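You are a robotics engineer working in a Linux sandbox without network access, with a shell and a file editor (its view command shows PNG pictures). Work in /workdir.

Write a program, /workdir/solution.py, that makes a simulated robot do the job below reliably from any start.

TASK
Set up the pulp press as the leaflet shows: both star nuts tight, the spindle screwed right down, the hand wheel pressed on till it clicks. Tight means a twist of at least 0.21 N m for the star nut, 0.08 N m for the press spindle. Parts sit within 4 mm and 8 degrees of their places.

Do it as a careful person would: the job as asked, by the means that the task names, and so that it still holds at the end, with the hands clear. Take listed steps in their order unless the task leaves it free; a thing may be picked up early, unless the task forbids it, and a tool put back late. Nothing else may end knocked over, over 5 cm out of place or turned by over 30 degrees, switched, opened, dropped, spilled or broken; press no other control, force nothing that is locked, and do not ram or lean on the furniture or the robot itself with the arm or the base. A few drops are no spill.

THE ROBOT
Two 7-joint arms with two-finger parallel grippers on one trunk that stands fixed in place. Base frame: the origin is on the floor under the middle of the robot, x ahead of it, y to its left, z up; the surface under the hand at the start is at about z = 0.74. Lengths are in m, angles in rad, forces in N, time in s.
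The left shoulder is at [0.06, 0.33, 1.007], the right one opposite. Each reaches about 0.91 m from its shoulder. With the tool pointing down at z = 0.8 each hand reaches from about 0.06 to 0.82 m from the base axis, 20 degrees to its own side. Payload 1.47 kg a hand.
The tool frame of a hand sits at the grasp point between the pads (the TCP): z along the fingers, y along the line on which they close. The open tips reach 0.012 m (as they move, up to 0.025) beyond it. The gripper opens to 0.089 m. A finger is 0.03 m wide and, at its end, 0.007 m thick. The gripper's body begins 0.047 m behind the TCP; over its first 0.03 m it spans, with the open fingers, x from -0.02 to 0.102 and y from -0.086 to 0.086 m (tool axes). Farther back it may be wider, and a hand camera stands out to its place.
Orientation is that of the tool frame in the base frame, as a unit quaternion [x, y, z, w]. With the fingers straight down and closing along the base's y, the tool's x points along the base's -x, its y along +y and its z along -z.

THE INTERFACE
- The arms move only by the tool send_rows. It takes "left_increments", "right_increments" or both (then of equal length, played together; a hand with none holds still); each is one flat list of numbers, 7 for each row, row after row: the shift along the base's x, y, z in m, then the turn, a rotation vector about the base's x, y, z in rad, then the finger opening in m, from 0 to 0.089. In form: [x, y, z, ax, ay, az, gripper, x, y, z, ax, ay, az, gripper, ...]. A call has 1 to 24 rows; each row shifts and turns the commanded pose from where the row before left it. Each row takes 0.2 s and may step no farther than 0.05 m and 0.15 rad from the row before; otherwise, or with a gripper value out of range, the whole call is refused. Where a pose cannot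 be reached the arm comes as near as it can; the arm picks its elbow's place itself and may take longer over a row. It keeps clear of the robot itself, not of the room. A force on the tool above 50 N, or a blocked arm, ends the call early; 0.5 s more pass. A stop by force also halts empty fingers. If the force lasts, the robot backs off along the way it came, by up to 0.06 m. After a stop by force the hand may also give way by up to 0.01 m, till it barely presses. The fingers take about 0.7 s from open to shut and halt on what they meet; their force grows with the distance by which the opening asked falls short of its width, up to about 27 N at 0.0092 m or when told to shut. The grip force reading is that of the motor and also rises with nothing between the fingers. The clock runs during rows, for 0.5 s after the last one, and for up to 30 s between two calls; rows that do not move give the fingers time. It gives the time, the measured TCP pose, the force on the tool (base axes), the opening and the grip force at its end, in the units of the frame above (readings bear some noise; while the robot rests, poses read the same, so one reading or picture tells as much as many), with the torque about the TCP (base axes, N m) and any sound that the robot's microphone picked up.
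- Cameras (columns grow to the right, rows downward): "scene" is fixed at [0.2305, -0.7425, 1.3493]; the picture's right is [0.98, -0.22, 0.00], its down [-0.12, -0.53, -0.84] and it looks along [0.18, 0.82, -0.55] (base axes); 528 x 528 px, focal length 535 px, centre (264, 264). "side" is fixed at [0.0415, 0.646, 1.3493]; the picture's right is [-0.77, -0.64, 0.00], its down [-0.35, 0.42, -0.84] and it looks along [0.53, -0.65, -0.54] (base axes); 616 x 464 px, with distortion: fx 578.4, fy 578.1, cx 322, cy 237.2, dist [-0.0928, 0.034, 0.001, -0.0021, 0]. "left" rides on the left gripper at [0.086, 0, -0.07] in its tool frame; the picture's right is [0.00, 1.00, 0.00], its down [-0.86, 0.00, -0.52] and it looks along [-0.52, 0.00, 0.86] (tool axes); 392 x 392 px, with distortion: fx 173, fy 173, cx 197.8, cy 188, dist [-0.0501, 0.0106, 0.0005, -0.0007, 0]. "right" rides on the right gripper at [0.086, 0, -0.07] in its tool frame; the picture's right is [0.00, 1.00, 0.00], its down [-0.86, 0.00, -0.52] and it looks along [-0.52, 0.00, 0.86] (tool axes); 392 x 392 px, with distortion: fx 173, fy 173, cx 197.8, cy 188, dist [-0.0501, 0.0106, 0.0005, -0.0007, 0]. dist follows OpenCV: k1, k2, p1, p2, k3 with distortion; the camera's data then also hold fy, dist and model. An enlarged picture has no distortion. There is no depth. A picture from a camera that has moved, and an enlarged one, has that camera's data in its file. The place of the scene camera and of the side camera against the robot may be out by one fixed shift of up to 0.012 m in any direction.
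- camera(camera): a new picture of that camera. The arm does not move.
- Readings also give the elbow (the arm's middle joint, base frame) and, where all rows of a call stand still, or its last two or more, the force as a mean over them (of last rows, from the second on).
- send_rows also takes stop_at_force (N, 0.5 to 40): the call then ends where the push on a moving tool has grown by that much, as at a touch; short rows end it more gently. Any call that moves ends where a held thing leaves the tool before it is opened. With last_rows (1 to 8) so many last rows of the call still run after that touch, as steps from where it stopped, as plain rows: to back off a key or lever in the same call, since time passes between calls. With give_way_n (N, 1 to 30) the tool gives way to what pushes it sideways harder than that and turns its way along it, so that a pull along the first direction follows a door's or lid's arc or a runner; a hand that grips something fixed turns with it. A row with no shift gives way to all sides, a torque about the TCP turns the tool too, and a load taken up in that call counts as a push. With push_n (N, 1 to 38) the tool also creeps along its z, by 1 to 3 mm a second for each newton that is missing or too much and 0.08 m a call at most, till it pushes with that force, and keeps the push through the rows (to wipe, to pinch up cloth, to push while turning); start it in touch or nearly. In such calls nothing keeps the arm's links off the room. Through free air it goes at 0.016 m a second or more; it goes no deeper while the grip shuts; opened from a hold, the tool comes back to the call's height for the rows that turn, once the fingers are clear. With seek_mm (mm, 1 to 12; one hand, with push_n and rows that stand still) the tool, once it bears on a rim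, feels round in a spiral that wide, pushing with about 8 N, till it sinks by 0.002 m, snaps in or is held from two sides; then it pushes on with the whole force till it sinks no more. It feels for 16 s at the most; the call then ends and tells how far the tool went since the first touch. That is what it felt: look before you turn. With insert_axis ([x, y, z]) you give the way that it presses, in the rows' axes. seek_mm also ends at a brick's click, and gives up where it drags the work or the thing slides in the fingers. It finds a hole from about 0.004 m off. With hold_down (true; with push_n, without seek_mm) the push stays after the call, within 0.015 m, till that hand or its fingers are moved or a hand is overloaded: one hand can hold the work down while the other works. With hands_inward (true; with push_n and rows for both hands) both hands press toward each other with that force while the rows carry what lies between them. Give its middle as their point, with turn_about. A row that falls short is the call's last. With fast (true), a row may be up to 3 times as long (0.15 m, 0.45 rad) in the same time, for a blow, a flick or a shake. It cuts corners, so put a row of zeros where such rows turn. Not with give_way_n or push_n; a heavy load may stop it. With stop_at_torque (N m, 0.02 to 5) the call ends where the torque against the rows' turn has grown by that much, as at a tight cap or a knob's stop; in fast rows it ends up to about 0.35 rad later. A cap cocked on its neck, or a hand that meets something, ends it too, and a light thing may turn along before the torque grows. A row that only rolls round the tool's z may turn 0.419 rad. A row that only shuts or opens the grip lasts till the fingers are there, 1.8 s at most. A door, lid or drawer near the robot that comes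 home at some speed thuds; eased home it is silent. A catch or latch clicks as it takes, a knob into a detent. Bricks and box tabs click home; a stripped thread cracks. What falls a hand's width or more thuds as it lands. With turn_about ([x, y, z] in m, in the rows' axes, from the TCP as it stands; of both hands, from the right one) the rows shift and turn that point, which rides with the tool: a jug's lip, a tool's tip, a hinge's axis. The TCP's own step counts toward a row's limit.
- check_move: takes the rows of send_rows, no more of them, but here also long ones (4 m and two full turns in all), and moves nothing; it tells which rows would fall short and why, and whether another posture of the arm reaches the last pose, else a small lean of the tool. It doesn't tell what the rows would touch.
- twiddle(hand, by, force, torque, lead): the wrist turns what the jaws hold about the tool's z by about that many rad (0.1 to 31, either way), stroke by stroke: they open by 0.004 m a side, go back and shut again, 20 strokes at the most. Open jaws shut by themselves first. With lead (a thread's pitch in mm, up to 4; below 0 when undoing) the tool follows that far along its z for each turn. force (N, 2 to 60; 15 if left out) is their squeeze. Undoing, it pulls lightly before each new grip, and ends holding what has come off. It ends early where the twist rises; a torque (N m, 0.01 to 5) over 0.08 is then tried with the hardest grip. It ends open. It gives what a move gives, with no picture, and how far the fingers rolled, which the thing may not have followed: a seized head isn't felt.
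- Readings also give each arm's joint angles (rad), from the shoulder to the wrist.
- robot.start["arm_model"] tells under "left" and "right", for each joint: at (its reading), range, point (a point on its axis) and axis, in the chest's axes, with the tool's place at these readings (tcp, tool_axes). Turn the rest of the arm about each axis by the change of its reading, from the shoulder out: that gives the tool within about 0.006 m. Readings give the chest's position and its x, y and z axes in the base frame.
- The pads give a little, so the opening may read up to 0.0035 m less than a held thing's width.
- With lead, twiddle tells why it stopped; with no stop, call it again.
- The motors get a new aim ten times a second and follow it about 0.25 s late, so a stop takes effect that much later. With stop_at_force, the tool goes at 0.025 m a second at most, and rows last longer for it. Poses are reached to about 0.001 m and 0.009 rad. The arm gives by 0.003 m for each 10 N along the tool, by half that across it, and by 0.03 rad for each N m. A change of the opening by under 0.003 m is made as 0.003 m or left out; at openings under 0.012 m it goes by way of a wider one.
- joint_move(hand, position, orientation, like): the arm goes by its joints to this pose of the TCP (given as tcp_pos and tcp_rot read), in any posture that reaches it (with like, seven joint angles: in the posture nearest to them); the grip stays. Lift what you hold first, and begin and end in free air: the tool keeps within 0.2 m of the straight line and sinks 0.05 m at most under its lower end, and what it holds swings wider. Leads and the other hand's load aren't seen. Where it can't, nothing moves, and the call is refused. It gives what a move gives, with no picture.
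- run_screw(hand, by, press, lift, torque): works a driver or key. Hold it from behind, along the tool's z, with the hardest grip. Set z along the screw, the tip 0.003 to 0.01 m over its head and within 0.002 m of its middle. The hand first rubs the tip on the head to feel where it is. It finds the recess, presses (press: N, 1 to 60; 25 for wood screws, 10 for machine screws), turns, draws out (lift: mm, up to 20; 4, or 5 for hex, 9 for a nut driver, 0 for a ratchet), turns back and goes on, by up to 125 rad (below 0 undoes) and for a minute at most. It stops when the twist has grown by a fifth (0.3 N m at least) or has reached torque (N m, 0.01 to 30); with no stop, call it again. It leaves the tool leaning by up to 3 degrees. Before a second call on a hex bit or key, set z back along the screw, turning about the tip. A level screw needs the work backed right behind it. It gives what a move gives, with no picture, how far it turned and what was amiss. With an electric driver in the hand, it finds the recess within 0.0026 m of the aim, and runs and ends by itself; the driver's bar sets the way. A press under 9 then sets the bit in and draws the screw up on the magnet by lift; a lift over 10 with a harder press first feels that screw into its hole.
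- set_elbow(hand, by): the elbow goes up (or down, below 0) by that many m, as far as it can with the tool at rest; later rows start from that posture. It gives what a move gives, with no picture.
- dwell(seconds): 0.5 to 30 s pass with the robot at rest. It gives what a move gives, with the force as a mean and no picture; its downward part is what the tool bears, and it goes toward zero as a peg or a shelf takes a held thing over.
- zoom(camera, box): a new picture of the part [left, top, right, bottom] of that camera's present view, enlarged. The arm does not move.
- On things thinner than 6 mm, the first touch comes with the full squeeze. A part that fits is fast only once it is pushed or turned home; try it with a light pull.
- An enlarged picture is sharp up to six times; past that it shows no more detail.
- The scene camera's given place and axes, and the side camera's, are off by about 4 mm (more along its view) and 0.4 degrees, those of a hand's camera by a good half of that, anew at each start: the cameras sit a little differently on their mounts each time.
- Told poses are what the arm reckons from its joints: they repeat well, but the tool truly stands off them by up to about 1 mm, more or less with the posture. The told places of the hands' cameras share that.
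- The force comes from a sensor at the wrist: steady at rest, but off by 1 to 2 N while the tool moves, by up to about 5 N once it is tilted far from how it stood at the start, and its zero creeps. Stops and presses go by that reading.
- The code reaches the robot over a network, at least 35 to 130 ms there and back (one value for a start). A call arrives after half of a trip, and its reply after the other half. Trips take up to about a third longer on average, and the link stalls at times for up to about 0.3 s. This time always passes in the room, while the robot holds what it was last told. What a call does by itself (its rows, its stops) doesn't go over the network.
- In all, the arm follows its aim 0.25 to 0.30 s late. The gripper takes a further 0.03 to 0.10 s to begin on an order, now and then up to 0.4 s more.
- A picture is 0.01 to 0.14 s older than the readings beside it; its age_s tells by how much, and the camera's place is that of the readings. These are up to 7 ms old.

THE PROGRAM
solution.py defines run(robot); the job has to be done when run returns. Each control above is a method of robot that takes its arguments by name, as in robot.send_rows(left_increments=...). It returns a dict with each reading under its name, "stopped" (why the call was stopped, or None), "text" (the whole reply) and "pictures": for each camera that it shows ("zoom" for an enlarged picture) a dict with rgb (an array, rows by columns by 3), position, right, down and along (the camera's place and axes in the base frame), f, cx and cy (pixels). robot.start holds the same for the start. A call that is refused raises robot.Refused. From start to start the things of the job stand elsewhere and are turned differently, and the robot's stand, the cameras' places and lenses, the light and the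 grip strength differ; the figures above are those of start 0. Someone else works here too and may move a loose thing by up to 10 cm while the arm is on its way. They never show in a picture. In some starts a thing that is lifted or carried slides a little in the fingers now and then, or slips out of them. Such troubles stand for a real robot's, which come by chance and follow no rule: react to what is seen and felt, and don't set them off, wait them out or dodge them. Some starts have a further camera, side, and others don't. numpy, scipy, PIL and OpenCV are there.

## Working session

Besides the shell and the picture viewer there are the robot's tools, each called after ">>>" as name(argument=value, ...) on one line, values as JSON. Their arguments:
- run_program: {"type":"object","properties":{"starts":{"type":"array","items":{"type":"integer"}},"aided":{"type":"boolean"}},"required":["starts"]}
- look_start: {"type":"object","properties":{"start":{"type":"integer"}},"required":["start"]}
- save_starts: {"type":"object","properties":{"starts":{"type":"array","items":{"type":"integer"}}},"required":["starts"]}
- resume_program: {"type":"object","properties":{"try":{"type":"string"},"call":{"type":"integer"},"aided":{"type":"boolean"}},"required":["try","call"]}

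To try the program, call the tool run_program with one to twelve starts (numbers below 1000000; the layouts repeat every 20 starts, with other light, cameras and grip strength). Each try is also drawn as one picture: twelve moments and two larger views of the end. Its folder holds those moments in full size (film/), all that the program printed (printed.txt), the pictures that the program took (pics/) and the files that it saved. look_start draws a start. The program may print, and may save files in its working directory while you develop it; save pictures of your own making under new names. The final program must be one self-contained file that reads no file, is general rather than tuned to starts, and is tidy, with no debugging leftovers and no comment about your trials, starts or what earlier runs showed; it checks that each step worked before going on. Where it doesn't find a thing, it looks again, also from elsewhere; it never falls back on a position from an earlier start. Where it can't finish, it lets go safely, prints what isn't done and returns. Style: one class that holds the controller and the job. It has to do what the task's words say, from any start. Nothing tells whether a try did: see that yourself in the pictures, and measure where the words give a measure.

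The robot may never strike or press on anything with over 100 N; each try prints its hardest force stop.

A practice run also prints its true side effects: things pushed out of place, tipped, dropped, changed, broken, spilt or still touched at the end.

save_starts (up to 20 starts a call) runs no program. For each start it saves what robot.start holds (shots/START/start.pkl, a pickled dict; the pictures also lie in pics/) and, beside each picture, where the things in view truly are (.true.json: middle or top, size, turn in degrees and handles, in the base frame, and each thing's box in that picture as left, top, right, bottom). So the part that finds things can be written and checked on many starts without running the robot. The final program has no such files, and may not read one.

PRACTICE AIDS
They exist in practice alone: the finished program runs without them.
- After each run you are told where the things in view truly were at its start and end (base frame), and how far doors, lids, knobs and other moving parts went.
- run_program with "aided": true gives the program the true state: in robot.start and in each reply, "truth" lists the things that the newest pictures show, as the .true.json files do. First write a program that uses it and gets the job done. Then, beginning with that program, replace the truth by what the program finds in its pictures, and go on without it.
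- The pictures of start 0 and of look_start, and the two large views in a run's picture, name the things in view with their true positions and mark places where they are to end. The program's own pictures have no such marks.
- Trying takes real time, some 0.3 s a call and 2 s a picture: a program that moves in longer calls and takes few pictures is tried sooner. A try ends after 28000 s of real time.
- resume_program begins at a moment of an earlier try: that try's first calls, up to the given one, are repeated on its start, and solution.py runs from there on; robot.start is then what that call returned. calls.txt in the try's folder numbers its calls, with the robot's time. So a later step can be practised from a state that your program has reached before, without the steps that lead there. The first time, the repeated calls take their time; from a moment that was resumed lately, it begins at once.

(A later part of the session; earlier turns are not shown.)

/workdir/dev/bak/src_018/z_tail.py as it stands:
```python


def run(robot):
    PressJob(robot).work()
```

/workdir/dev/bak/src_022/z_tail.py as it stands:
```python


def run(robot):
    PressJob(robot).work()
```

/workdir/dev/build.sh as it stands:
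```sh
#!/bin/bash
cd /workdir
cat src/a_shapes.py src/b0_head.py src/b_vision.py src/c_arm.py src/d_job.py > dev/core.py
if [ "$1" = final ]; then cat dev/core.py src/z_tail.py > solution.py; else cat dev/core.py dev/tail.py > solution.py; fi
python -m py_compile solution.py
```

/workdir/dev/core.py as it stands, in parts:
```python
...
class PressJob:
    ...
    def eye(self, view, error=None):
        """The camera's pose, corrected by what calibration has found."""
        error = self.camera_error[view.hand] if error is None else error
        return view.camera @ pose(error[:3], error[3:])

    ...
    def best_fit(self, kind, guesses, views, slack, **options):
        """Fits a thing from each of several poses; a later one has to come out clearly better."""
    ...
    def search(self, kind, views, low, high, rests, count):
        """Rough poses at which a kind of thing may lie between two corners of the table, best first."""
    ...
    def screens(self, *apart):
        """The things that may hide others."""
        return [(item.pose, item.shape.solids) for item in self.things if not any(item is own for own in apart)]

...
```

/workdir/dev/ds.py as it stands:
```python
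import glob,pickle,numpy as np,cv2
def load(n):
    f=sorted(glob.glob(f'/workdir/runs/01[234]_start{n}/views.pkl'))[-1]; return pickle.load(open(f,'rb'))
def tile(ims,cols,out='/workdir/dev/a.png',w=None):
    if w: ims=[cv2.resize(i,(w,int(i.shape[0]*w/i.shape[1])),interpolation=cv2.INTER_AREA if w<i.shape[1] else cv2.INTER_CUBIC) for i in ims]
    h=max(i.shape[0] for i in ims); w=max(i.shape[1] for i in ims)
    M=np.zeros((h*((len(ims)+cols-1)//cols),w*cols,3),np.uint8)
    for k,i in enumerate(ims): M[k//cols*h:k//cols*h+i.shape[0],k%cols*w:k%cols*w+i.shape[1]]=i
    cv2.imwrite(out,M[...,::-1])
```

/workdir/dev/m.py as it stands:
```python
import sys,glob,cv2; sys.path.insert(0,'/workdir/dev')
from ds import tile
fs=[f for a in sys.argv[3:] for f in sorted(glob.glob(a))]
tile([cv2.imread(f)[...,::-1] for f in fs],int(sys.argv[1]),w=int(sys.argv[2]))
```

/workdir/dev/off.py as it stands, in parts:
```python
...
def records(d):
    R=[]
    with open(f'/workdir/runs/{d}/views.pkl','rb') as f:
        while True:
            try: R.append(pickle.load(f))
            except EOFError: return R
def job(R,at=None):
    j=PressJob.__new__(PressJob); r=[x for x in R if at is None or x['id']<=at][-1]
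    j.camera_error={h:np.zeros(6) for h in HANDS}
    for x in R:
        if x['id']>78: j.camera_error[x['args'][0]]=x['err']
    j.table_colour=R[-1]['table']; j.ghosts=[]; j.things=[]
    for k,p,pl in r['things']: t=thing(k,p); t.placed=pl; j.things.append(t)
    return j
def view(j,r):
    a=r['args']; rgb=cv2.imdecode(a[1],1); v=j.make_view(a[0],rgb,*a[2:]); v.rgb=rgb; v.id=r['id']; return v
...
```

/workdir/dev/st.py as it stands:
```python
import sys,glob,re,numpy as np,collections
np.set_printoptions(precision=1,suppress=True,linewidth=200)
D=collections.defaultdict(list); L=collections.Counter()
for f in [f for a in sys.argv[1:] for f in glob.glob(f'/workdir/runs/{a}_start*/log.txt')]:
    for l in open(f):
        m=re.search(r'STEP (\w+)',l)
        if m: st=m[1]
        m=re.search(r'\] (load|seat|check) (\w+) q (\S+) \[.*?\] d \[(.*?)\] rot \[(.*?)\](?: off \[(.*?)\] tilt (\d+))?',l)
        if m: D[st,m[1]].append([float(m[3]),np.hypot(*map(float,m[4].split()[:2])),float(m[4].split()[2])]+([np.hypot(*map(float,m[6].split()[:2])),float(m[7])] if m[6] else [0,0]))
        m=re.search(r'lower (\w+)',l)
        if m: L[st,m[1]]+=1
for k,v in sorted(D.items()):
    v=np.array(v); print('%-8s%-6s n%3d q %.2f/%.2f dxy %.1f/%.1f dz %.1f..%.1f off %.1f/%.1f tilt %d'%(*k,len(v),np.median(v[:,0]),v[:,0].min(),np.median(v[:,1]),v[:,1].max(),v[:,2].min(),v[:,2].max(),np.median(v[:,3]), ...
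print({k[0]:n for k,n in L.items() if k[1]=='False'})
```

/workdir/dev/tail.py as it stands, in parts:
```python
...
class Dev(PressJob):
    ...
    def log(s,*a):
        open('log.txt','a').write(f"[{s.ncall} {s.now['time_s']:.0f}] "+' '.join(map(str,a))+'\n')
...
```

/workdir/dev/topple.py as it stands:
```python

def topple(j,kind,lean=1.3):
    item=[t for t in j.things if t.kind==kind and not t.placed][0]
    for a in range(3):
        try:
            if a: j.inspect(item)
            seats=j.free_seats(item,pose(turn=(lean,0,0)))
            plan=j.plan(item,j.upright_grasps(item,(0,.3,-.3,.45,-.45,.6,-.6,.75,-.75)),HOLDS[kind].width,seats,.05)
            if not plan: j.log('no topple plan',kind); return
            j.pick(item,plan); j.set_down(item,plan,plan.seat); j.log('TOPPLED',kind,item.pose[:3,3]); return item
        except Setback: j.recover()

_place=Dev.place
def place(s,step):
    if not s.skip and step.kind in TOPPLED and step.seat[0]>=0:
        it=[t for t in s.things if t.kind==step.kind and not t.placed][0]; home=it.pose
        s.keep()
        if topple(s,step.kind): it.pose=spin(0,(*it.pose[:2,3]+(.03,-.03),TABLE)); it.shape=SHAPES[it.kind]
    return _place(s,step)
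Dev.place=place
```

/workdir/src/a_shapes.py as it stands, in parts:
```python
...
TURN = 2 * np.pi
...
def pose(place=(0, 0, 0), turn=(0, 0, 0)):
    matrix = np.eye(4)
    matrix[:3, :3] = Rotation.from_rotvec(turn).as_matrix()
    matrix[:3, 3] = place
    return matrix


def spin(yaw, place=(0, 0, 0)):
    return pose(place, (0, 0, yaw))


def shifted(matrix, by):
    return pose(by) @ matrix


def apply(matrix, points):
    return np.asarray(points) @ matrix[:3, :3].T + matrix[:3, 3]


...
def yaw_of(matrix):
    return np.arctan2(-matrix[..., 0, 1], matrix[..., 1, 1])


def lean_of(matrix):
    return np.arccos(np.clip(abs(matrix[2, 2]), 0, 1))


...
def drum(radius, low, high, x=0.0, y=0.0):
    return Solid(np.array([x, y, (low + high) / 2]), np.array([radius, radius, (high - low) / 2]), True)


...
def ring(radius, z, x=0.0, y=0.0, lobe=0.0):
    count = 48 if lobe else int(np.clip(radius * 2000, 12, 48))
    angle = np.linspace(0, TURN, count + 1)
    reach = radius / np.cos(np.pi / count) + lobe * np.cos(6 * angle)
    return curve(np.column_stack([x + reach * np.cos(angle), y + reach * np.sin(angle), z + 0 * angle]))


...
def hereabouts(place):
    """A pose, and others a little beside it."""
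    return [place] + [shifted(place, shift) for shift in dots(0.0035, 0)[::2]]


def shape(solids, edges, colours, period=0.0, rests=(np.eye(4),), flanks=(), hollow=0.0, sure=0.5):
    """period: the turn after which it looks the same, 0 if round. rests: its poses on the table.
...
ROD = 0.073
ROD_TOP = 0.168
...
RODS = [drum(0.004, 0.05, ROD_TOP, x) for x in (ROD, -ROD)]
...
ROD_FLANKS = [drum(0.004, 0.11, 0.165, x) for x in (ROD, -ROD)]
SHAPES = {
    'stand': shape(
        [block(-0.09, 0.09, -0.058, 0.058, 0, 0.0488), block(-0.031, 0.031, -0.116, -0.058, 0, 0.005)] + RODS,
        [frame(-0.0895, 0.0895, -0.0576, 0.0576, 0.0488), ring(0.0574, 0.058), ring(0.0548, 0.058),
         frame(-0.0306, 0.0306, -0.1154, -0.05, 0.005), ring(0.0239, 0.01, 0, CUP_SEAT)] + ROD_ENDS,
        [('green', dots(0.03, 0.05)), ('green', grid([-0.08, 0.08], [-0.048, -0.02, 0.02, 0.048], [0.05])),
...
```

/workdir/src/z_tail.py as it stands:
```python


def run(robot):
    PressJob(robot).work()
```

>>> run_program(starts=[13,14,15,16,17,18], aided=true)

```text
start 13: the program ran to its end; ended at 1757 s after 1063 calls; force stops 0; side effects: none; picture: runs/024_start13/film.png
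truly, at the start (base frame, m): press stand middle [0.441, -0.034, 0.824], turned -90.0 degrees; catch cup middle [0.31, 0.206, 0.76], turned -67.0 degrees; spouted pan middle [0.564, 0.168, 0.752], turned 155.0 degrees; pulp basket middle [0.632, -0.013, 0.77], turned -86.0 degrees; pressing plate middle [0.289, 0.097, 0.755], turned -89.0 degrees; press column middle [0.578, -0.206, 0.793], turned -84.0 degrees; press column middle [0.518, -0.212, 0.793], turned -84.0 degrees; press beam middle [0.287, -0.102, 0.749], turned -92.0 degrees; star nut middle [0.348, -0.18, 0.749], turned -170.0 degrees; star nut middle [0.301, -0.244, 0.749], turned -145.0 degrees; press spindle middle [0.473, -0.154, 0.752], turned 116.0 degrees; hand wheel middle [0.407, -0.31, 0.748], turned 68.0 degrees; peg board middle [0.518, -0.212, 0.76], turned -84.0 degrees; kale shot bottle middle [0.38, -0.395, 0.78], turned -95.0 degrees; ginger shot bottle middle [0.46, -0.395, 0.78], turned -85.0 degrees; pulp press leaflet middle [0.81, -0.021, 0.873], turned -91.0 degrees
truly, at the end (base frame, m): press stand middle [0.441, -0.035, 0.824], turned -90.0 degrees; catch cup middle [0.384, -0.036, 0.765], turned -132.0 degrees; spouted pan middle [0.456, -0.035, 0.802], turned -88.0 degrees; pulp basket middle [0.471, -0.036, 0.824], turned 30.0 degrees; pressing plate middle [0.471, -0.038, 0.849], turned -32.0 degrees; press column middle [0.47, 0.039, 0.833], turned -72.0 degrees; press column middle [0.471, -0.108, 0.833], turned -150.0 degrees; press beam middle [0.47, -0.034, 0.885], turned -90.0 degrees; star nut middle [0.469, 0.039, 0.901], turned 9.0 degrees; star nut middle [0.47, -0.107, 0.901], turned -141.0 degrees; press spindle middle [0.47, -0.034, 0.898], turned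 59.0 degrees; hand wheel middle [0.47, -0.034, 0.927], turned 128.0 degrees; carrot shot bottle middle [0.38, -0.47, 0.78], turned -100.0 degrees; kale shot bottle middle [0.38, -0.395, 0.78], turned -95.0 degrees; pear shot bottle middle [0.46, -0.47, 0.78], turned -90.0 degrees; ginger shot bottle middle [0.46, -0.395, 0.78], turned -85.0 degrees
cup: the cup has moved
basket: the basket has moved
column: the column has moved
beam: the right hand did not get there (stopped in row 10 (right hand): the force on the tool changed by as much as was asked; the commanded pose now lies on the row's line, as far along as the tool got)
nut: the nut has moved
The press is set up.

start 14: the program ran to its end; ended at 1642 s after 1047 calls; force stops 1, the hardest at 50 N; side effects: none; picture: runs/024_start14/film.png
truly, at the start (base frame, m): press stand middle [0.495, 0.104, 0.824], turned -176.0 degrees; catch cup middle [0.278, 0.353, 0.76], turned -92.0 degrees; spouted pan middle [0.574, 0.319, 0.752], turned 104.0 degrees; pulp basket middle [0.427, 0.281, 0.77], turned -111.0 degrees; pressing plate middle [0.3, 0.256, 0.755], turned -89.0 degrees; press column middle [0.616, -0.11, 0.793], turned -110.0 degrees; press column middle [0.56, -0.09, 0.793], turned -110.0 degrees; press beam middle [0.299, 0.096, 0.749], turned -98.0 degrees; star nut middle [0.378, -0.055, 0.749], turned 92.0 degrees; star nut middle [0.277, -0.115, 0.749], turned -26.0 degrees; press spindle middle [0.431, -0.121, 0.752], turned 28.0 degrees; hand wheel middle [0.402, -0.158, 0.748], turned -59.0 degrees; ginger shot bottle middle [0.46, -0.245, 0.78], turned -85.0 degrees; kale shot bottle middle [0.38, -0.245, 0.78], turned -95.0 degrees; beet shot bottle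 middle [0.54, -0.245, 0.78], turned -75.0 degrees; pear shot bottle middle [0.46, -0.32, 0.78], turned -90.0 degrees
truly, at the end (base frame, m): press stand middle [0.495, 0.104, 0.824], turned -176.0 degrees; catch cup middle [0.491, 0.161, 0.765], turned 177.0 degrees; spouted pan middle [0.497, 0.089, 0.802], turned -175.0 degrees; pulp basket middle [0.498, 0.074, 0.824], turned 167.0 degrees; pressing plate middle [0.498, 0.073, 0.849], turned -100.0 degrees; press column middle [0.57, 0.081, 0.833], turned -102.0 degrees; press column middle [0.424, 0.07, 0.833], turned -70.0 degrees; press beam middle [0.498, 0.074, 0.885], turned 5.0 degrees; star nut middle [0.57, 0.08, 0.901], turned 161.0 degrees; star nut middle [0.424, 0.069, 0.901], turned -167.0 degrees; press spindle middle [0.498, 0.074, 0.898], turned 15.0 degrees; hand wheel middle [0.498, 0.074, 0.927], turned 141.0 degrees; carrot shot bottle middle [0.38, -0.32, 0.78], turned -100.0 degrees; shot rack middle [0.47, -0.48, 0.757], turned -90.0 degrees; kale shot bottle middle [0.38, -0.245, 0.78], turned -95.0 degrees; pear shot bottle middle [0.46, -0.32, 0.78], turned -90.0 degrees
cup: the cup has moved
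basket: the basket has moved
basket: the left hand did not get there (stopped in row 5 (left hand): the force on the tool passed its limit at 50 N (the readings are from after the stop); the commanded pose is now the measured one)
basket: the left hand did not get there (stopped in row 8 (left hand): the force on the tool changed by as much as was asked; the commanded pose now lies on the row's line, as far along as the tool got)
column: the column has moved
nut: the nut has moved
spindle: the right hand did not get there (stopped in row 1 (right hand): the held thing left the tool; the commanded pose is now the measured one)
The press is set up.

start 15: the program ran to its end; ended at 1514 s after 976 calls; force stops 0; side effects: none; picture: runs/024_start15/film.png
truly, at the start (base frame, m): press stand middle [0.4, 0.123, 0.824], turned -88.0 degrees; catch cup middle [0.352, 0.267, 0.76], turned -17.0 degrees; spouted pan middle [0.543, 0.327, 0.752], turned -40.0 degrees; pulp basket middle [0.565, 0.083, 0.77], turned -160.0 degrees; pressing plate middle [0.383, 0.35, 0.755], turned -92.0 degrees; press column middle [0.577, -0.083, 0.793], turned -108.0 degrees; press column middle [0.52, -0.064, 0.793], turned -108.0 degrees; press beam middle [0.249, 0.09, 0.749], turned -100.0 degrees; star nut middle [0.319, -0.015, 0.749], turned -151.0 degrees; star nut middle [0.227, -0.142, 0.749], turned -147.0 degrees; press spindle middle [0.466, 0.014, 0.752], turned 95.0 degrees; hand wheel middle [0.358, -0.109, 0.748], turned 93.0 degrees; ginger shot bottle middle [0.41, -0.245, 0.78], turned -85.0 degrees; beet shot bottle middle [0.49, -0.245, 0.78], turned -75.0 degrees; peg board middle [0.52, -0.064, 0.76], turned -108.0 degrees;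 kale shot bottle middle [0.33, -0.245, 0.78], turned -95.0 degrees
truly, at the end (base frame, m): press stand middle [0.4, 0.123, 0.824], turned -88.0 degrees; catch cup middle [0.344, 0.12, 0.765], turned -39.0 degrees; spouted pan middle [0.415, 0.123, 0.802], turned -86.0 degrees; pulp basket middle [0.431, 0.124, 0.824], turned -124.0 degrees; pressing plate middle [0.432, 0.124, 0.849], turned -59.0 degrees; press column middle [0.432, 0.051, 0.833], turned 32.0 degrees; press column middle [0.426, 0.197, 0.833], turned 106.0 degrees; press beam middle [0.429, 0.124, 0.885], turned 93.0 degrees; star nut middle [0.426, 0.197, 0.901], turned -82.0 degrees; star nut middle [0.432, 0.051, 0.901], turned -5.0 degrees; press spindle middle [0.429, 0.124, 0.898], turned -144.0 degrees; hand wheel middle [0.429, 0.124, 0.927], turned 127.0 degrees; carrot shot bottle middle [0.33, -0.32, 0.78], turned -100.0 degrees; shot rack middle [0.42, -0.48, 0.757], turned -90.0 degrees; pear shot bottle middle [0.41, -0.32, 0.78], turned -90.0 degrees; kale shot bottle middle [0.33, -0.245, 0.78], turned -95.0 degrees
cup: the cup has moved
basket: the basket has moved
column: the column has moved
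nut: the nut has moved
The press is set up.

start 16: the program ran to its end; ended at 1572 s after 983 calls; force stops 0; side effects: none; picture: runs/024_start16/film.png
truly, at the start (base frame, m): press stand middle [0.438, 0.0, 0.824], turned -84.0 degrees; catch cup middle [0.238, 0.256, 0.76], turned -108.0 degrees; spouted pan middle [0.508, 0.215, 0.752], turned -75.0 degrees; pulp basket middle [0.352, 0.259, 0.77], turned -94.0 degrees; pressing plate middle [0.258, 0.146, 0.755], turned -94.0 degrees; press column middle [0.532, -0.182, 0.793], turned -100.0 degrees; press column middle [0.473, -0.171, 0.793], turned -100.0 degrees; press beam middle [0.281, -0.004, 0.749], turned -78.0 degrees; star nut middle [0.322, -0.135, 0.749], turned 76.0 degrees; star nut middle [0.305, -0.185, 0.749], turned -94.0 degrees; press spindle middle [0.392, -0.164, 0.762], turned 75.0 degrees; hand wheel middle [0.274, -0.265, 0.748], turned 78.0 degrees; peg board middle [0.473, -0.171, 0.76], turned -100.0 degrees; ginger shot bottle middle [0.41, -0.345, 0.78], turned -85.0 degrees; beet shot bottle middle [0.49, -0.345, 0.78], turned -75.0 degrees; kale shot bottle middle [0.33, -0.345, 0.78], turned -95.0 degrees
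truly, at the end (base frame, m): press stand middle [0.439, 0.0, 0.824], turned -84.0 degrees; catch cup middle [0.383, -0.006, 0.765], turned 178.0 degrees; spouted pan middle [0.454, 0.001, 0.802], turned -83.0 degrees; pulp basket middle [0.47, 0.002, 0.824], turned -157.0 degrees; pressing plate middle [0.472, 0.003, 0.849], turned -163.0 degrees; press column middle [0.476, -0.069, 0.833], turned -23.0 degrees; press column middle [0.46, 0.076, 0.833], turned 118.0 degrees; press beam middle [0.469, 0.003, 0.885], turned -84.0 degrees; star nut middle [0.476, -0.069, 0.901], turned 76.0 degrees; star nut middle [0.46, 0.076, 0.901], turned -15.0 degrees; press spindle middle [0.469, 0.003, 0.898], turned 67.0 degrees; hand wheel middle [0.469, 0.003, 0.927], turned -127.0 degrees; carrot shot bottle middle [0.33, -0.42, 0.78], turned -100.0 degrees; kale shot bottle middle [0.33, -0.345, 0.78], turned -95.0 degrees; pear shot bottle middle [0.41, -0.42, 0.78], turned -90.0 degrees; ginger shot bottle middle [0.41, -0.345, 0.78], turned -85.0 degrees
cup: the cup has moved
basket: the basket has moved
column: the column has moved
nut: the nut has moved
The press is set up.

start 17: the program ran to its end; ended at 1737 s after 1074 calls; force stops 0; side effects: none; picture: runs/024_start17/film.png
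truly, at the start (base frame, m): press stand middle [0.447, 0.139, 0.824], turned 21.0 degrees; catch cup middle [0.261, 0.372, 0.76], turned -87.0 degrees; spouted pan middle [0.541, 0.371, 0.752], turned 115.0 degrees; pulp basket middle [0.362, 0.322, 0.77], turned 19.0 degrees; pressing plate middle [0.246, 0.273, 0.755], turned -102.0 degrees; press column middle [0.541, -0.029, 0.793], turned -63.0 degrees; press column middle [0.487, -0.056, 0.793], turned -63.0 degrees; press beam middle [0.247, 0.094, 0.749], turned 106.0 degrees; star nut middle [0.327, -0.08, 0.749], turned 166.0 degrees; star nut middle [0.229, -0.098, 0.749], turned 74.0 degrees; press spindle middle [0.458, -0.092, 0.762], turned 172.0 degrees; hand wheel middle [0.345, -0.164, 0.748], turned 92.0 degrees; ginger shot bottle middle [0.41, -0.245, 0.78], turned -85.0 degrees; kale shot bottle middle [0.33, -0.245, 0.78], turned -95.0 degrees; peg board middle [0.487, -0.056, 0.76], turned -63.0 degrees; beet shot bottle middle [0.49, -0.245, 0.78], turned -75.0 degrees
truly, at the end (base frame, m): press stand middle [0.446, 0.139, 0.824], turned 21.0 degrees; catch cup middle [0.466, 0.086, 0.765], turned 63.0 degrees; spouted pan middle [0.441, 0.153, 0.802], turned 21.0 degrees; pulp basket middle [0.436, 0.166, 0.824], turned -139.0 degrees; pressing plate middle [0.437, 0.166, 0.849], turned -109.0 degrees; press column middle [0.368, 0.14, 0.833], turned 96.0 degrees; press column middle [0.504, 0.192, 0.833], turned -128.0 degrees; press beam middle [0.436, 0.165, 0.885], turned -159.0 degrees; star nut middle [0.368, 0.14, 0.901], turned 83.0 degrees; star nut middle [0.504, 0.192, 0.901], turned -64.0 degrees; press spindle middle [0.436, 0.165, 0.898], turned -111.0 degrees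; hand wheel middle [0.436, 0.165, 0.927], turned -52.0 degrees; carrot shot bottle middle [0.33, -0.32, 0.78], turned -100.0 degrees; shot rack middle [0.42, -0.48, 0.757], turned -90.0 degrees; pear shot bottle middle [0.41, -0.32, 0.78], turned -90.0 degrees; kale shot bottle middle [0.33, -0.245, 0.78], turned -95.0 degrees
cup: the cup has moved
basket: the basket has moved
column: the column has moved
column: the rods is not where it was
nut: the nut has moved
The press is set up.

start 18: the program ran to its end; ended at 1558 s after 943 calls; force stops 0; side effects: none; picture: runs/024_start18/film.png
truly, at the start (base frame, m): press stand middle [0.453, 0.12, 0.824], turned -90.0 degrees; catch cup middle [0.273, 0.368, 0.76], turned -92.0 degrees; spouted pan middle [0.548, 0.326, 0.752], turned -34.0 degrees; pulp basket middle [0.403, 0.343, 0.77], turned -94.0 degrees; pressing plate middle [0.293, 0.244, 0.755], turned -94.0 degrees; press column middle [0.613, -0.057, 0.793], turned -96.0 degrees; press column middle [0.553, -0.051, 0.793], turned -96.0 degrees; press beam middle [0.305, 0.09, 0.749], turned -105.0 degrees; star nut middle [0.417, -0.059, 0.749], turned 75.0 degrees; star nut middle [0.321, -0.055, 0.749], turned 94.0 degrees; press spindle middle [0.579, -0.008, 0.752], turned 4.0 degrees; hand wheel middle [0.391, -0.158, 0.748], turned 153.0 degrees; kale shot bottle middle [0.38, -0.245, 0.78], turned -95.0 degrees; ginger shot bottle middle [0.46, -0.245, 0.78], turned -85.0 degrees; peg board middle [0.553, -0.051, 0.76], turned -96.0 degrees; beet shot bottle middle [0.54, -0.245, 0.78], turned -75.0 degrees
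truly, at the end (base frame, m): press stand middle [0.453, 0.12, 0.824], turned -90.0 degrees; catch cup middle [0.398, 0.12, 0.765], turned -48.0 degrees; spouted pan middle [0.468, 0.119, 0.802], turned -89.0 degrees; pulp basket middle [0.484, 0.12, 0.824], turned -151.0 degrees; pressing plate middle [0.485, 0.119, 0.849], turned -137.0 degrees; press column middle [0.482, 0.047, 0.833], turned 105.0 degrees; press column middle [0.482, 0.193, 0.833], turned 120.0 degrees; press beam middle [0.483, 0.12, 0.885], turned -90.0 degrees; star nut middle [0.482, 0.047, 0.901], turned -139.0 degrees; star nut middle [0.482, 0.193, 0.901], turned 90.0 degrees; press spindle middle [0.483, 0.12, 0.898], turned 79.0 degrees; hand wheel middle [0.483, 0.12, 0.927], turned -176.0 degrees; carrot shot bottle middle [0.38, -0.32, 0.78], turned -100.0 degrees; shot rack middle [0.47, -0.48, 0.757], turned -90.0 degrees; kale shot bottle middle [0.38, -0.245, 0.78], turned -95.0 degrees; pear shot bottle middle [0.46, -0.32, 0.78], turned -90.0 degrees
cup: the cup has moved
basket: the basket has moved
column: the column has moved
nut: the nut has moved
The press is set up.
```

```bash
cd /workdir; cp -r src dev/bak/src_024; grep -B8 -A12 "limit at 50" runs/024_start14/log.txt | cut -c1-175 | head -32; echo; grep -B4 "SETBACK the rods" runs/024_start17/log.txt | cut -c1-170;  grep -B4 -A4 "SETBACK the right" runs/024_start13/log.txt runs/024_start14/log.txt -h| cut -c1-170; python dev/st.py 024; grep -h "last" runs/024_start*/log.txt | awk '{print $4,$6}' | sort -k1,1 -k2,2n | awk '{a[$1]=a[$1]" "$2} END{for(k in a)print k,a[k]}' | cut -c1-100
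```

```text
[274 430] look basket q 0.71 [0.5609 0.2856 0.7796] d [0. 0. 0.] rot [0. 0. 0.] off [-0.  -0.4 -0. ] tilt 90
[274 430] PICK basket left w 0.0797 tilt 46 21 cost 4.4 [0.5609 0.2856 0.7796] -> [0.5558 0.2699 0.7555]
[279 436] last basket q 0.87 [0.5606 0.2855 0.7796] d [-0.4 -0.1  0. ] rot [ 0.1 -0.3  0. ] off [-0.4 -0.5 -0.2] tilt 90
[284 444]   width 0.0788
[292 461] lower True [] miss [ 0.5 -1.4 -1.3] F [-1.1, -1.0, 3.1]
[304 474] look basket q 0.93 [0.5473 0.2844 0.74  ] d [ 0.5 -0.1  0. ] rot [0. 0. 0.] off [ 0.3 -0.6  0. ] tilt 0
[304 474] PICK basket left w 0.0797 tilt 0 0 cost 0.0 [0.5473 0.2844 0.74  ] -> [0.4981 0.0735 0.794 ]
[309 484] last basket q 0.98 [0.5471 0.2842 0.74  ] d [-0.2 -0.1  0. ] rot [ 0.  0. -0.] off [ 0.1 -0.8  0. ] tilt 0
[314 491]     send_rows {} ['stopped in row 5 (left hand): the force on the tool passed its limit at 50 N (the readings are from after the stop)
[314 491]   width 0.0848
[314 491] SETBACK the left hand did not get there (stopped in row 5 (left hand): the force on the tool passe
[325 503] look basket q 0.89 [0.5465 0.2841 0.74  ] d [0. 0. 0.] rot [0. 0. 0.] off [0.5 0.1 0. ] tilt 0
[325 503] PICK basket left w 0.0797 tilt 0 0 cost 0.0 [0.5465 0.2841 0.74  ] -> [0.4981 0.0735 0.794 ]
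[330 511] last basket q 0.98 [0.5467 0.2837 0.74  ] d [ 0.1 -0.4  0. ] rot [0. 0. 0.] off [ 0.7 -0.3  0. ] tilt 0
[332 514]     send_rows {'stop_at_force': 10} ["stopped in row 8 (left hand): 
[332 514]   width 0.0888
[332 514] SETBACK the left hand did not get there (stopped in row 8 (left hand): the force on the tool chang
[342 525] look basket q 0.22 [0.5185 0.3247 0.7799] d [ 0.6 -0.1 -0.1] rot [-1.2 -0.4  0.8] off [ 13.2 -30.3  10.6] tilt 0
[351 537] look basket q 0.91 [0.5165 0.3272 0.74  ] d [-0.7 -0.5  0. ] rot [0. 0. 0.] off [0.5 0.2 0. ] tilt 0
[360 553] look basket q 0.89 [0.5165 0.3271 0.74  ] d [0. 0. 0.] rot [0. 0. 0.] off [0.5 0.1 0. ] tilt 0
[360 553] PICK basket left w 0.0797 tilt 0 0 cost 0.0 [0.5165 0.3271 0.74  ] -> [0.4981 0.0735 0.794 ]

[495 790]   width 0.0183
[495 790] vantage [  5. -25.]
[501 801] load column q 0.97 [0.5094 0.1675 0.9367] d [-0.1  0.1  0.2] rot [-0.2  0.   0. ] off [-0.7  1.5 -0.3] tilt 0
[502 801] seat rods q 0.23 [0.4362 0.1682 0.74  ] d [-0.5  2.8  0. ] rot [ 0.   0.  -0.1] off [-0.5  2.1  0. ] tilt 0
[502 801] SETBACK the rods is not where it was
[496 802] PICK beam right w 0.0279 tilt 0 0 cost 0.7 [ 0.2868 -0.0992  0.74  ] -> [ 0.4699 -0.0326  0.876 ]
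[501 808] last beam q 0.86 [ 0.2877 -0.1005  0.74  ] d [ 0.9 -1.3  0. ] rot [ 0.   0.  -0.4] off [0.7 1.5 0.5] tilt 0
[503 812]     send_rows {'stop_at_force': 10} ["stopped in row 10 (right hand): 
[503 812]   width 0.0439
[503 812] SETBACK the right hand did not get there (stopped in row 10 (right hand): the force on the tool ch
[513 825] look beam q 0.09 [ 0.2861 -0.0986  0.74  ] d [-1.6  1.9  0. ] rot [ 0.   0.  -0.5] off [  7.1 -85.6   0.5] tilt 0
[522 837] look beam q 0.78 [ 0.2795 -0.012   0.74  ] d [0.3 1.  0. ] rot [ 0.   0.  -0.5] off [0.5 1.  0.5] tilt 0
[531 851] look beam q 0.77 [ 0.2792 -0.012   0.74  ] d [-1.3 -1.   0. ] rot [ 0.   0.  -0.5] off [0.2 1.  0.5] tilt 0
[531 851] PICK beam left w 0.0279 tilt 0 0 cost 0.9 [ 0.2792 -0.012   0.74  ] -> [ 0.4699 -0.0326  0.876 ]
--
[858 1295] PICK spindle right w 0.012 tilt 12 12 cost 4.5 [ 0.418  -0.1165  0.7557] -> [ 0.3339 -0.0395  0.7548]
[863 1320] last spindle q 0.81 [ 0.4181 -0.1162  0.7556] d [ 0.2  0.3 -0. ] rot [-0.  -0.4  0.5] off [-0.5  2.   0.9] tilt 77
[868 1328]   width 0.0139
[871 1333]     send_rows {} ['heard: thud', 'stopped in row 1 (right hand): the held thing left the tool
[871 1333] SETBACK the right hand did not get there (stopped in row 1 (right hand): the held thing left the t
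[881 1346] look spindle q 0.01 [ 0.3343 -0.0403  0.7557] d [ 0.6 -0.4  0.1] rot [-0.2 -0.5 -0.3] off [  53.7 -120.2    1.1] tilt 77
[890 1357] look spindle q 0.58 [0.2977 0.0652 0.7558] d [ 1.  -2.   1.3] rot [-2.2 -0.3  1.7] off [0.6 0.1 0.5] tilt 77
[900 1371] look spindle q 0.62 [0.298  0.0644 0.756 ] d [ 0.7 -0.2  1.5] rot [ 1.5  0.3 -1.1] off [ 0.8 -0.5  1.5] tilt 77
[900 1371] PICK spindle left w 0.0276 tilt 34 44 cost 4.1 [0.298  0.0644 0.756 ] -> [0.4981 0.0738 0.921 ]
pan  0.86 0.89 0.89 0.92 0.93 0.93
column  0.00 0.03 0.08 0.10 0.11 0.12 0.80 0.84 0.84 0.85 0.85 0.86 0.86 0.87 0.87 0.88 0.88 0.89 0.
spindle  0.59 0.72 0.76 0.78 0.79 0.79 0.79 0.81 0.84 0.89 0.93
basket  0.06 0.09 0.13 0.18 0.19 0.23 0.71 0.77 0.80 0.81 0.81 0.83 0.84 0.87 0.89 0.89 0.91 0.96 0.
wheel  0.91 0.92 0.92 0.94 0.95 0.98
nut  0.02 0.03 0.06 0.08 0.12 0.12 0.67 0.71 0.71 0.79 0.92 0.93 0.93 0.95 0.97 0.97 0.97 0.98 0.98 
beam  0.74 0.78 0.85 0.86 0.86 0.93 0.95
plate  0.96 0.97 0.98 0.99 0.99 0.99
cup  0.04 0.05 0.07 0.09 0.12 0.24 0.58 0.62 0.63 0.74 0.75 0.77 0.78 0.84 0.84 0.84 0.85 0.86 0.87 Traceback (most recent call last):
  File "/workdir/dev/st.py", line 11, in <module>
    if m: L[st,m[1]]+=1
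            ^^
NameError: name 'st' is not defined. Did you mean: 'set'?
```

```bash
cd /workdir; sed -i 's/^D=coll/st="x"; D=coll/' dev/st.py; python dev/st.py 024; sed -n 309,317p runs/024_start14/calls.txt | cut -c1-260; sed -n 329,335p runs/024_start14/calls.txt | cut -c1-200; python dev/m.py 4 380 "runs/024_start14/f03[03]*last_basket.jpg" "runs/024_start17/f0502*.jpg" "runs/024_start17/f0501*.jpg"
```

```text
basket  check  n  6 q 0.97/0.95 dxy 1.1/1.8 dz 0.1..0.4 off 0.5/2.3 tilt 0
basket  load   n  6 q 0.96/0.54 dxy 0.4/1.0 dz -9.2..0.6 off 0.8/1.8 tilt 1
basket  seat   n  6 q 0.88/0.80 dxy 0.4/1.2 dz 0.0..0.0 off 0.9/1.8 tilt 0
beam    check  n  6 q 0.87/0.71 dxy 0.6/0.9 dz 0.1..1.2 off 0.6/1.6 tilt 0
beam    load   n  7 q 0.91/0.79 dxy 0.4/0.9 dz -0.3..1.1 off 0.6/1.8 tilt 0
beam    seat   n  7 q 0.72/0.57 dxy 1.8/3.0 dz 0.0..0.0 off 1.6/3.3 tilt 0
column  check  n 12 q 0.93/0.80 dxy 0.6/1.4 dz -0.2..2.4 off 0.7/2.0 tilt 180
column  load   n 13 q 0.90/0.73 dxy 0.5/1.0 dz -1.5..0.5 off 1.2/1.8 tilt 179
column  seat   n 13 q 0.93/0.23 dxy 1.1/2.8 dz 0.0..0.0 off 1.0/2.2 tilt 0
cup     check  n  6 q 0.84/0.79 dxy 0.9/1.6 dz -0.8..0.6 off 1.2/1.8 tilt 0
cup     load   n  6 q 0.81/0.75 dxy 0.5/1.4 dz -0.4..0.5 off 1.0/1.9 tilt 1
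cup     seat   n  6 q 0.90/0.83 dxy 2.2/2.9 dz 0.0..0.0 off 1.3/3.0 tilt 0
nut     check  n 12 q 0.97/0.92 dxy 0.4/0.8 dz -0.1..1.3 off 1.0/1.4 tilt 0
nut     load   n 14 q 0.98/0.90 dxy 0.5/1.2 dz -1.7..3.1 off 0.7/1.8 tilt 1
nut     seat   n 14 q 0.63/0.59 dxy 0.9/2.5 dz 0.0..0.0 off 1.0/2.4 tilt 0
pan     check  n  6 q 0.85/0.75 dxy 1.3/1.9 dz -0.2..0.9 off 0.9/1.5 tilt 0
pan     load   n  6 q 0.76/0.63 dxy 0.9/2.1 dz -2.0..0.4 off 1.1/1.9 tilt 1
pan     seat   n  6 q 0.80/0.75 dxy 1.9/3.0 dz 0.0..0.0 off 1.0/2.0 tilt 0
plate   check  n  6 q 0.91/0.81 dxy 1.0/1.6 dz 0.2..1.1 off 0.9/1.5 tilt 0
plate   load   n  6 q 0.88/0.77 dxy 0.6/0.7 dz -2.4..0.7 off 0.8/1.6 tilt 1
plate   seat   n  6 q 0.96/0.90 dxy 0.3/0.9 dz 0.0..0.0 off 0.9/2.3 tilt 0
spindle check  n  6 q 0.85/0.82 dxy 0.6/1.3 dz 0.2..1.2 off 1.0/2.6 tilt 0
spindle load   n  8 q 0.87/0.47 dxy 0.5/1.5 dz -3.4..2.6 off 1.7/3.3 tilt 9
spindle seat   n  8 q 0.95/0.91 dxy 0.9/1.9 dz 0.0..0.0 off 0.9/1.9 tilt 0
wheel   check  n  6 q 0.97/0.96 dxy 0.6/0.9 dz 1.2..2.2 off 1.3/1.7 tilt 0
wheel   load   n  7 q 0.99/0.98 dxy 0.8/1.3 dz -0.1..1.3 off 0.7/1.6 tilt 1
wheel   seat   n  7 q 0.92/0.88 dxy 0.8/2.1 dz 0.0..0.0 off 0.9/1.5 tilt 0
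{'wheel': 2, 'beam': 1, 'spindle': 2, 'nut': 2, 'basket': 1}
309 483.8 s zoom
310 484.8 s send_rows
311 487.6 s send_rows
312 488.4 s send_rows
313 489.4 s send_rows
314 490.8 s send_rows
315 491.6 s send_rows
316 493.2 s send_rows
317 494.8 s joint_move
329 511.1 s send_rows
330 511.1 s zoom
331 512.2 s send_rows
332 514.5 s send_rows
333 516.1 s send_rows
334 517.0 s joint_move
335 517.8 s send_rows
```

View /workdir/dev/a.png

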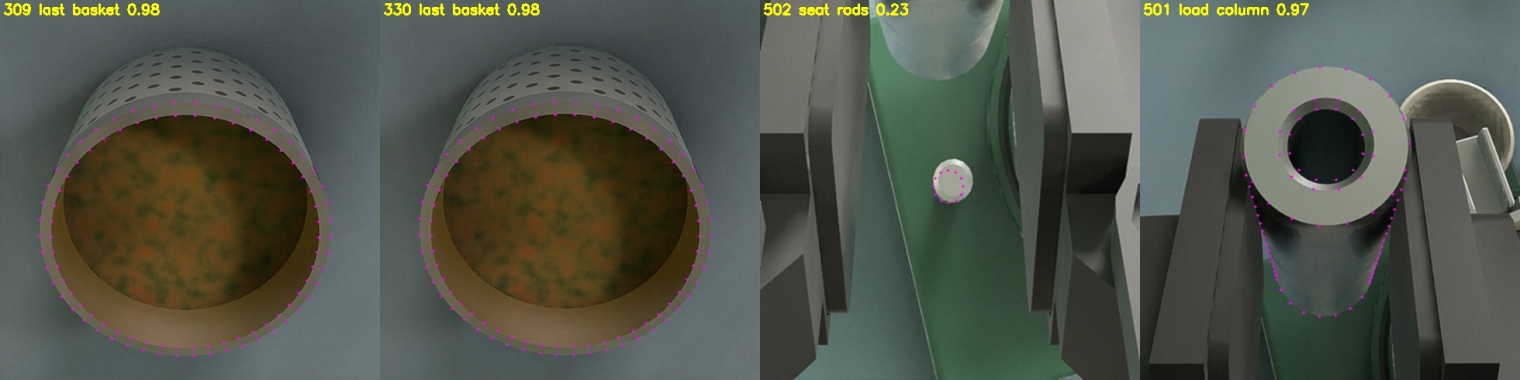

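```bash
cd /workdir; grep -h -B3 -A6 "lower False" runs/024_start*/log.txt | grep -v "send_rows\|width\|^--\|STEP\|stroke" | sed -E 's/\[ ?-?0\.[0-9]+ +-?0\.[0-9]+ +0\.[0-9]+ *\] //' | cut -c1-120 | grep -B2 -A3 "lower False" | tail -n +7; grep -h vantage runs/024_start*/log.txt | wc -l
```

```text
--
[772 1239] load nut q 0.99 d [ 0.3 -0.3  3.1] rot [-0.6  0.1 -0. ] off [-0.1 -0.2 -1.8] tilt 0
[773 1239] seat rods q 0.63 d [-0.3 -0.2  0. ] rot [0.  0.  0.1] off [-0.5  2.2  0. ] tilt 0
[776 1244] lower False [] miss [-0.1 -0.5  6.4] F [-0.3, -0.6, -0.4]
[780 1247] load nut q 0.99 d [0.1 0.1 0.5] rot [-0.2  0.  -0. ] off [ 0.3  0.3 -2.1] tilt 1
[781 1247] seat rods q 0.62 d [-0.4 -0.1  0. ] rot [0.  0.  0.1] off [-0.5  2.3  0. ] tilt 0
[786 1257] lower True [0.007] miss [ 0.1 -1.1  1.5] F [0.3, -2.6, -0.1]
--
[814 1240] load spindle q 0.83 d [ 0.   1.5 -3.4] rot [-1.8  0.2  0. ] off [-0.3  3.  -2.9] tilt 9
[815 1240] seat beam q 0.92 d [0.3 1.1 0. ] rot [0.  0.  0.1] off [0.  0.7 0.5] tilt 0
[819 1245] lower False [] miss [ 0.3  0.4 17. ] F [0.2, 0.3, -0.5]
[823 1249] load spindle q 0.94 d [-0.1  0.1  2.6] rot [-1.5  0.2  0. ] off [-0.7  3.2 -0.1] tilt 7
[824 1249] seat beam q 0.92 d [0.1 1.4 0. ] rot [0.  0.  0.1] off [-0.1  0.9  0.5] tilt 0
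[830 1260] lower False [0.018] miss [ 1.4  0.6 19.5] F [0.0, 0.6, -0.1]
[834 1263] load spindle q 0.89 d [-0.2  0.1 -0.1] rot [-0.6  0.   0. ] off [0.1 2.5 0.2] tilt 5
[835 1263] seat beam q 0.96 d [0.4 1.1 0. ] rot [0.  0.  0.1] off [0.1 0.7 0.5] tilt 0
[841 1275] lower True [0.02] miss [-0.7  0.2 -0.3] F [-0.1, 0.5, 0.1]
--
[942 1467] load wheel q 1.00 d [ 0.2 -0.2  0.9] rot [0.1 0.  0. ] off [ 0.4 -0.4  1.4] tilt 0
[943 1467] seat spindle q 0.95 d [-0.1 -0.5  0. ] rot [ 0.  0. -0.] off [ 0.  -0.4  0. ] tilt 0
[946 1471] lower False [] miss [ 0.6 -0.6  9.5] F [0.1, 0.0, -0.7]
[950 1474] load wheel q 1.00 d [ 0.2  0.1 -0.1] rot [ 0.8 -0.3  0. ] off [ 0.  -0.1  0.9] tilt 1
[951 1474] seat spindle q 0.92 d [ 0.1 -0.4  0. ] rot [ 0.  0. -0.] off [ 0.1 -0.3  0. ] tilt 0
[956 1485] lower True [0.011] miss [ 0.7 -0.2  1.1] F [0.0, 0.0, 0.0]
[964 1493] check wheel q 0.96 d [0.5 0.3 1.9] rot [ 0.1 -0.8  0. ] off [ 0.5 -0.   1.9] tilt 0
[84 135] last cup q 0.89 d [0.3 1.7 0. ] rot [ 0.  0. -0.] off [1.1 0.6 0. ] tilt 0
[97 158] lower False [] miss [ 0.5 -0.9  3.8] F [0.0, 0.5, 0.2]
[99 161] TOPPLED cup [0.3874 0.1589 0.7626]
[99 161] PICK cup left w 0.0473 tilt 9 9 cost 0.4 -> [ 0.3823 -0.0054  0.745 ]
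[104 167] last cup q 0.04 d [ 0.6 -0.5  0. ] rot [0. 0. 0.] off [ 65.1 -31.6  -2. ] tilt 85
--
[484 740] load beam q 0.79 d [ 0.4 -0.1  0.5] rot [ 0.   0.1 -0. ] off [ 1.7 -0.6  0.2] tilt 0
[485 740] seat rods q 0.57 d [ 2.7 -0.8  0. ] rot [ 0.   0.  -0.2] off [3.3 0.5 0. ] tilt 0
[491 752] lower False [0.016] miss [-0.3 -1.1 16.6] F [-1.0, -0.1, -0.7]
[495 756] load beam q 0.88 d [0.2 0.2 0.1] rot [ 0.1  0.  -0. ] off [ 1.1 -0.5  0.8] tilt 0
[496 756] seat rods q 0.65 d [ 1.2 -1.4  0. ] rot [0.  0.  0.2] off [ 1.9 -0.4  0. ] tilt 0
[502 769] lower True [0.016 0.018] miss F [-0.1, -0.4, -1.9]
--
[510 778] PICK nut right w 0.031 tilt 43 32 cost 5.0 -> [0.3    0.1087 0.7542]
[280 455] last basket q 0.81 d [ 0.3  0.4 -0.3] rot [0.7 0.  0. ] off [ 0.2 -0.3  0.8] tilt 90
[292 479] lower False [] miss [-0.3  0.4  3.9] F [-0.1, 0.3, -1.2]
[304 493] look basket q 0.64 d [0. 0. 0.] rot [0. 0. 0.] off [-0.  -1.3 -0.1] tilt 90
[304 493] PICK basket right w 0.0797 tilt 0 0 cost 0.0 -> [ 0.6059 -0.1348  0.7799]
[309 501] last basket q 0.81 d [ 0.1  0.9 -0.2] rot [-0.3  0.5  0.3] off [ 0.1 -0.5  0. ] tilt 90
16
```

```bash
cd /workdir/dev; export OMP_NUM_THREADS=1; ./build.sh; cat > o12.py <<'E'
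from off import *
import re,glob,collections,core
S=collections.defaultdict(list)
f=lambda s:np.array(list(map(float,s.split())))
def rods(ends,fl=ROD_FLANKS): return shape(RODS,[ring(r,ROD_TOP-z,x) for x in (ROD,-ROD) for r,z in ends],[],TURN,flanks=fl)
V={'old':rods([(.003,0)]),'two':rods([(.003,0),(.0039,.0009)]),'out':rods([(.0039,.0008)]),'two2':rods([(.003,0),(.0039,.0009)],[drum(.0039,.145,.166,x) for x in (ROD,-ROD)]+[drum(.004,.10,.14,x) for x in (ROD,-ROD)])}
for d in sorted(sum((glob.glob(f'/workdir/runs/{a}_start*') for a in ('018','020','024')),[])):
    R=records(d.split('/')[-1]); L=open(d+'/log.txt').read().split('\n'); by={r['id']:r for r in R}
    for i,l in enumerate(L):
        m=re.search(r'\[(\d+) \d+\] load (\w+) q (\S+) \[(.*?)\] d \[(.*?)\] rot \[(.*?)\] off \[(.*?)\] tilt (\d+)',l)
        if not m or int(m[8])>90 and m[2]!='column': continue
        k=m[2]
        if k=='spindle':
            r=by[int(m[1])]; j=job(R,r['id']); v=view(j,r); j.camera_error[v.hand]=r['err']; g=pose(f(m[4])-f(m[5])/1e3); ax=spin(yaw_of(v.tool))
            T=[t for t in r['truth'] if t['name']=='press spindle'][0]; so=f(re.search(r'off \[(.*?)\]',L[i+1])[1])
            for n,sw,sl in (('a',[0],.05),('b',[0],.15),('c',[0,.12,-.12],.07)):
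                G=[shifted(g,(0,0,-s))@pose(turn=ax[:3,1]*w) for s in (0,-.003,.003,.006,.009,.012) for w in sw]
                o=j.best_fit(k,G,[v],(.0015,.0005,.003,.01,sl,.01),axes=ax,reach=.002)
                e=(apply(o.pose,(0,0,-.013))-T['centre'])*1e3
                S['spindle',n].append((o.quality,np.hypot(*(e-so)[:2]),abs(np.degrees(lean_of(o.pose))-int(m[8]))))
        m2=re.search(r'\[(\d+) \d+\] seat rods q (\S+) \[(.*?)\] d \[(.*?)\] rot \[(.*?)\] off \[(.*?)\]',L[i+1])
        if not m2: continue
        r=by[int(m2[1])]; j=job(R,r['id']); v=view(j,r); j.camera_error[v.hand]=r['err']; st=j.things[0].pose
        held=spin(yaw_of(st),f(m[4])); sc=j.screens()[1:]; sc=[s for s,t in zip(sc,j.things[1:]) if t.placed]+[(held,SHAPES[k].solids)]
        loc=apply(inv(st),held[:3,3]); seat=(0,0,.1) if k=='beam' else (np.sign(loc[0])*ROD,0,.1)
        T=[t for t in r['truth'] if t['name']=='press stand']
        base=f(m2[6])[:2]-(apply(spin(yaw_of(st)+np.radians(f(m2[5])[2]),f(m2[3])),(0,-.029,0)))[:2]*1e3
        ys=[t['yaw'] for t in T]; 
        truth=spin(yaw_of(st))@np.eye(4); truth[:2,3]=-base/1e3-apply(spin(yaw_of(st)),(0,-.029,0))[:2]
        for n,sh in V.items():
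            SHAPES['rods']=sh
            for mode in ('1','m'):
                o=j.best_fit('rods',hereabouts(st)[:1 if mode=='1' else 9],[v],(.0015,.0015,0,0,0,.01),screens=sc)
                e=(apply(o.pose,seat)-apply(truth,seat))[:2]*1e3-f(m[7])[:2]
                S[k,n+mode].append((o.quality,norm(e),0))
for k,a in sorted(S.items()):
    a=np.array(a); print(*k,len(a),'q %.2f/%.2f err %.1f/%.1f/%.1f  %.1f/%.1f'%(np.median(a[:,0]),a[:,0].min(),np.median(a[:,1]),np.percentile(a[:,1],85),a[:,1].max(),np.median(a[:,2]),a[:,2].max()))
E
time python o12.py
```

```text
beam old1 28 q 0.74/0.24 err 0.9/1.9/2.5  0.0/0.0
beam oldm 28 q 0.79/0.57 err 0.8/1.4/1.9  0.0/0.0
beam out1 28 q 0.77/0.29 err 0.7/1.9/2.6  0.0/0.0
beam outm 28 q 0.83/0.67 err 0.8/2.0/4.4  0.0/0.0
beam two1 28 q 0.72/0.53 err 0.7/1.3/2.3  0.0/0.0
beam two21 28 q 0.71/0.50 err 0.7/1.4/1.6  0.0/0.0
beam two2m 28 q 0.75/0.58 err 0.7/1.3/2.1  0.0/0.0
beam twom 28 q 0.77/0.69 err 0.7/1.2/2.0  0.0/0.0
column old1 39 q 0.94/0.17 err 0.8/1.3/3.2  0.0/0.0
column oldm 39 q 0.94/0.23 err 0.7/1.2/1.6  0.0/0.0
column out1 39 q 0.93/0.27 err 1.0/1.6/2.9  0.0/0.0
column outm 39 q 0.95/0.37 err 1.0/1.9/4.1  0.0/0.0
column two1 39 q 0.92/0.60 err 0.9/1.3/3.2  0.0/0.0
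column two21 39 q 0.93/0.69 err 0.9/1.3/3.2  0.0/0.0
column two2m 39 q 0.93/0.69 err 0.9/1.3/2.1  0.0/0.0
column twom 39 q 0.92/0.69 err 0.9/1.3/2.1  0.0/0.0
nut old1 42 q 0.63/0.47 err 0.8/1.6/2.5  0.0/0.0
nut oldm 42 q 0.64/0.47 err 0.8/1.6/2.5  0.0/0.0
nut out1 42 q 0.50/0.20 err 1.2/1.6/3.2  0.0/0.0
nut outm 42 q 0.51/0.40 err 1.4/2.6/3.2  0.0/0.0
nut two1 42 q 0.83/0.70 err 0.9/1.7/2.5  0.0/0.0
nut two21 42 q 0.89/0.76 err 0.9/1.7/2.5  0.0/0.0
nut two2m 42 q 0.90/0.76 err 0.8/1.7/2.6  0.0/0.0
nut twom 42 q 0.83/0.70 err 0.9/1.8/2.5  0.0/0.0
spindle a 31 q 0.87/0.57 err 1.3/2.8/4.6  0.8/6.2
spindle b 31 q 0.87/0.54 err 1.3/2.8/4.3  1.9/4.0
spindle c 31 q 0.89/0.56 err 1.3/2.2/4.5  1.1/4.8
real	0m39.943s
user	0m39.676s
sys	0m0.208s
```

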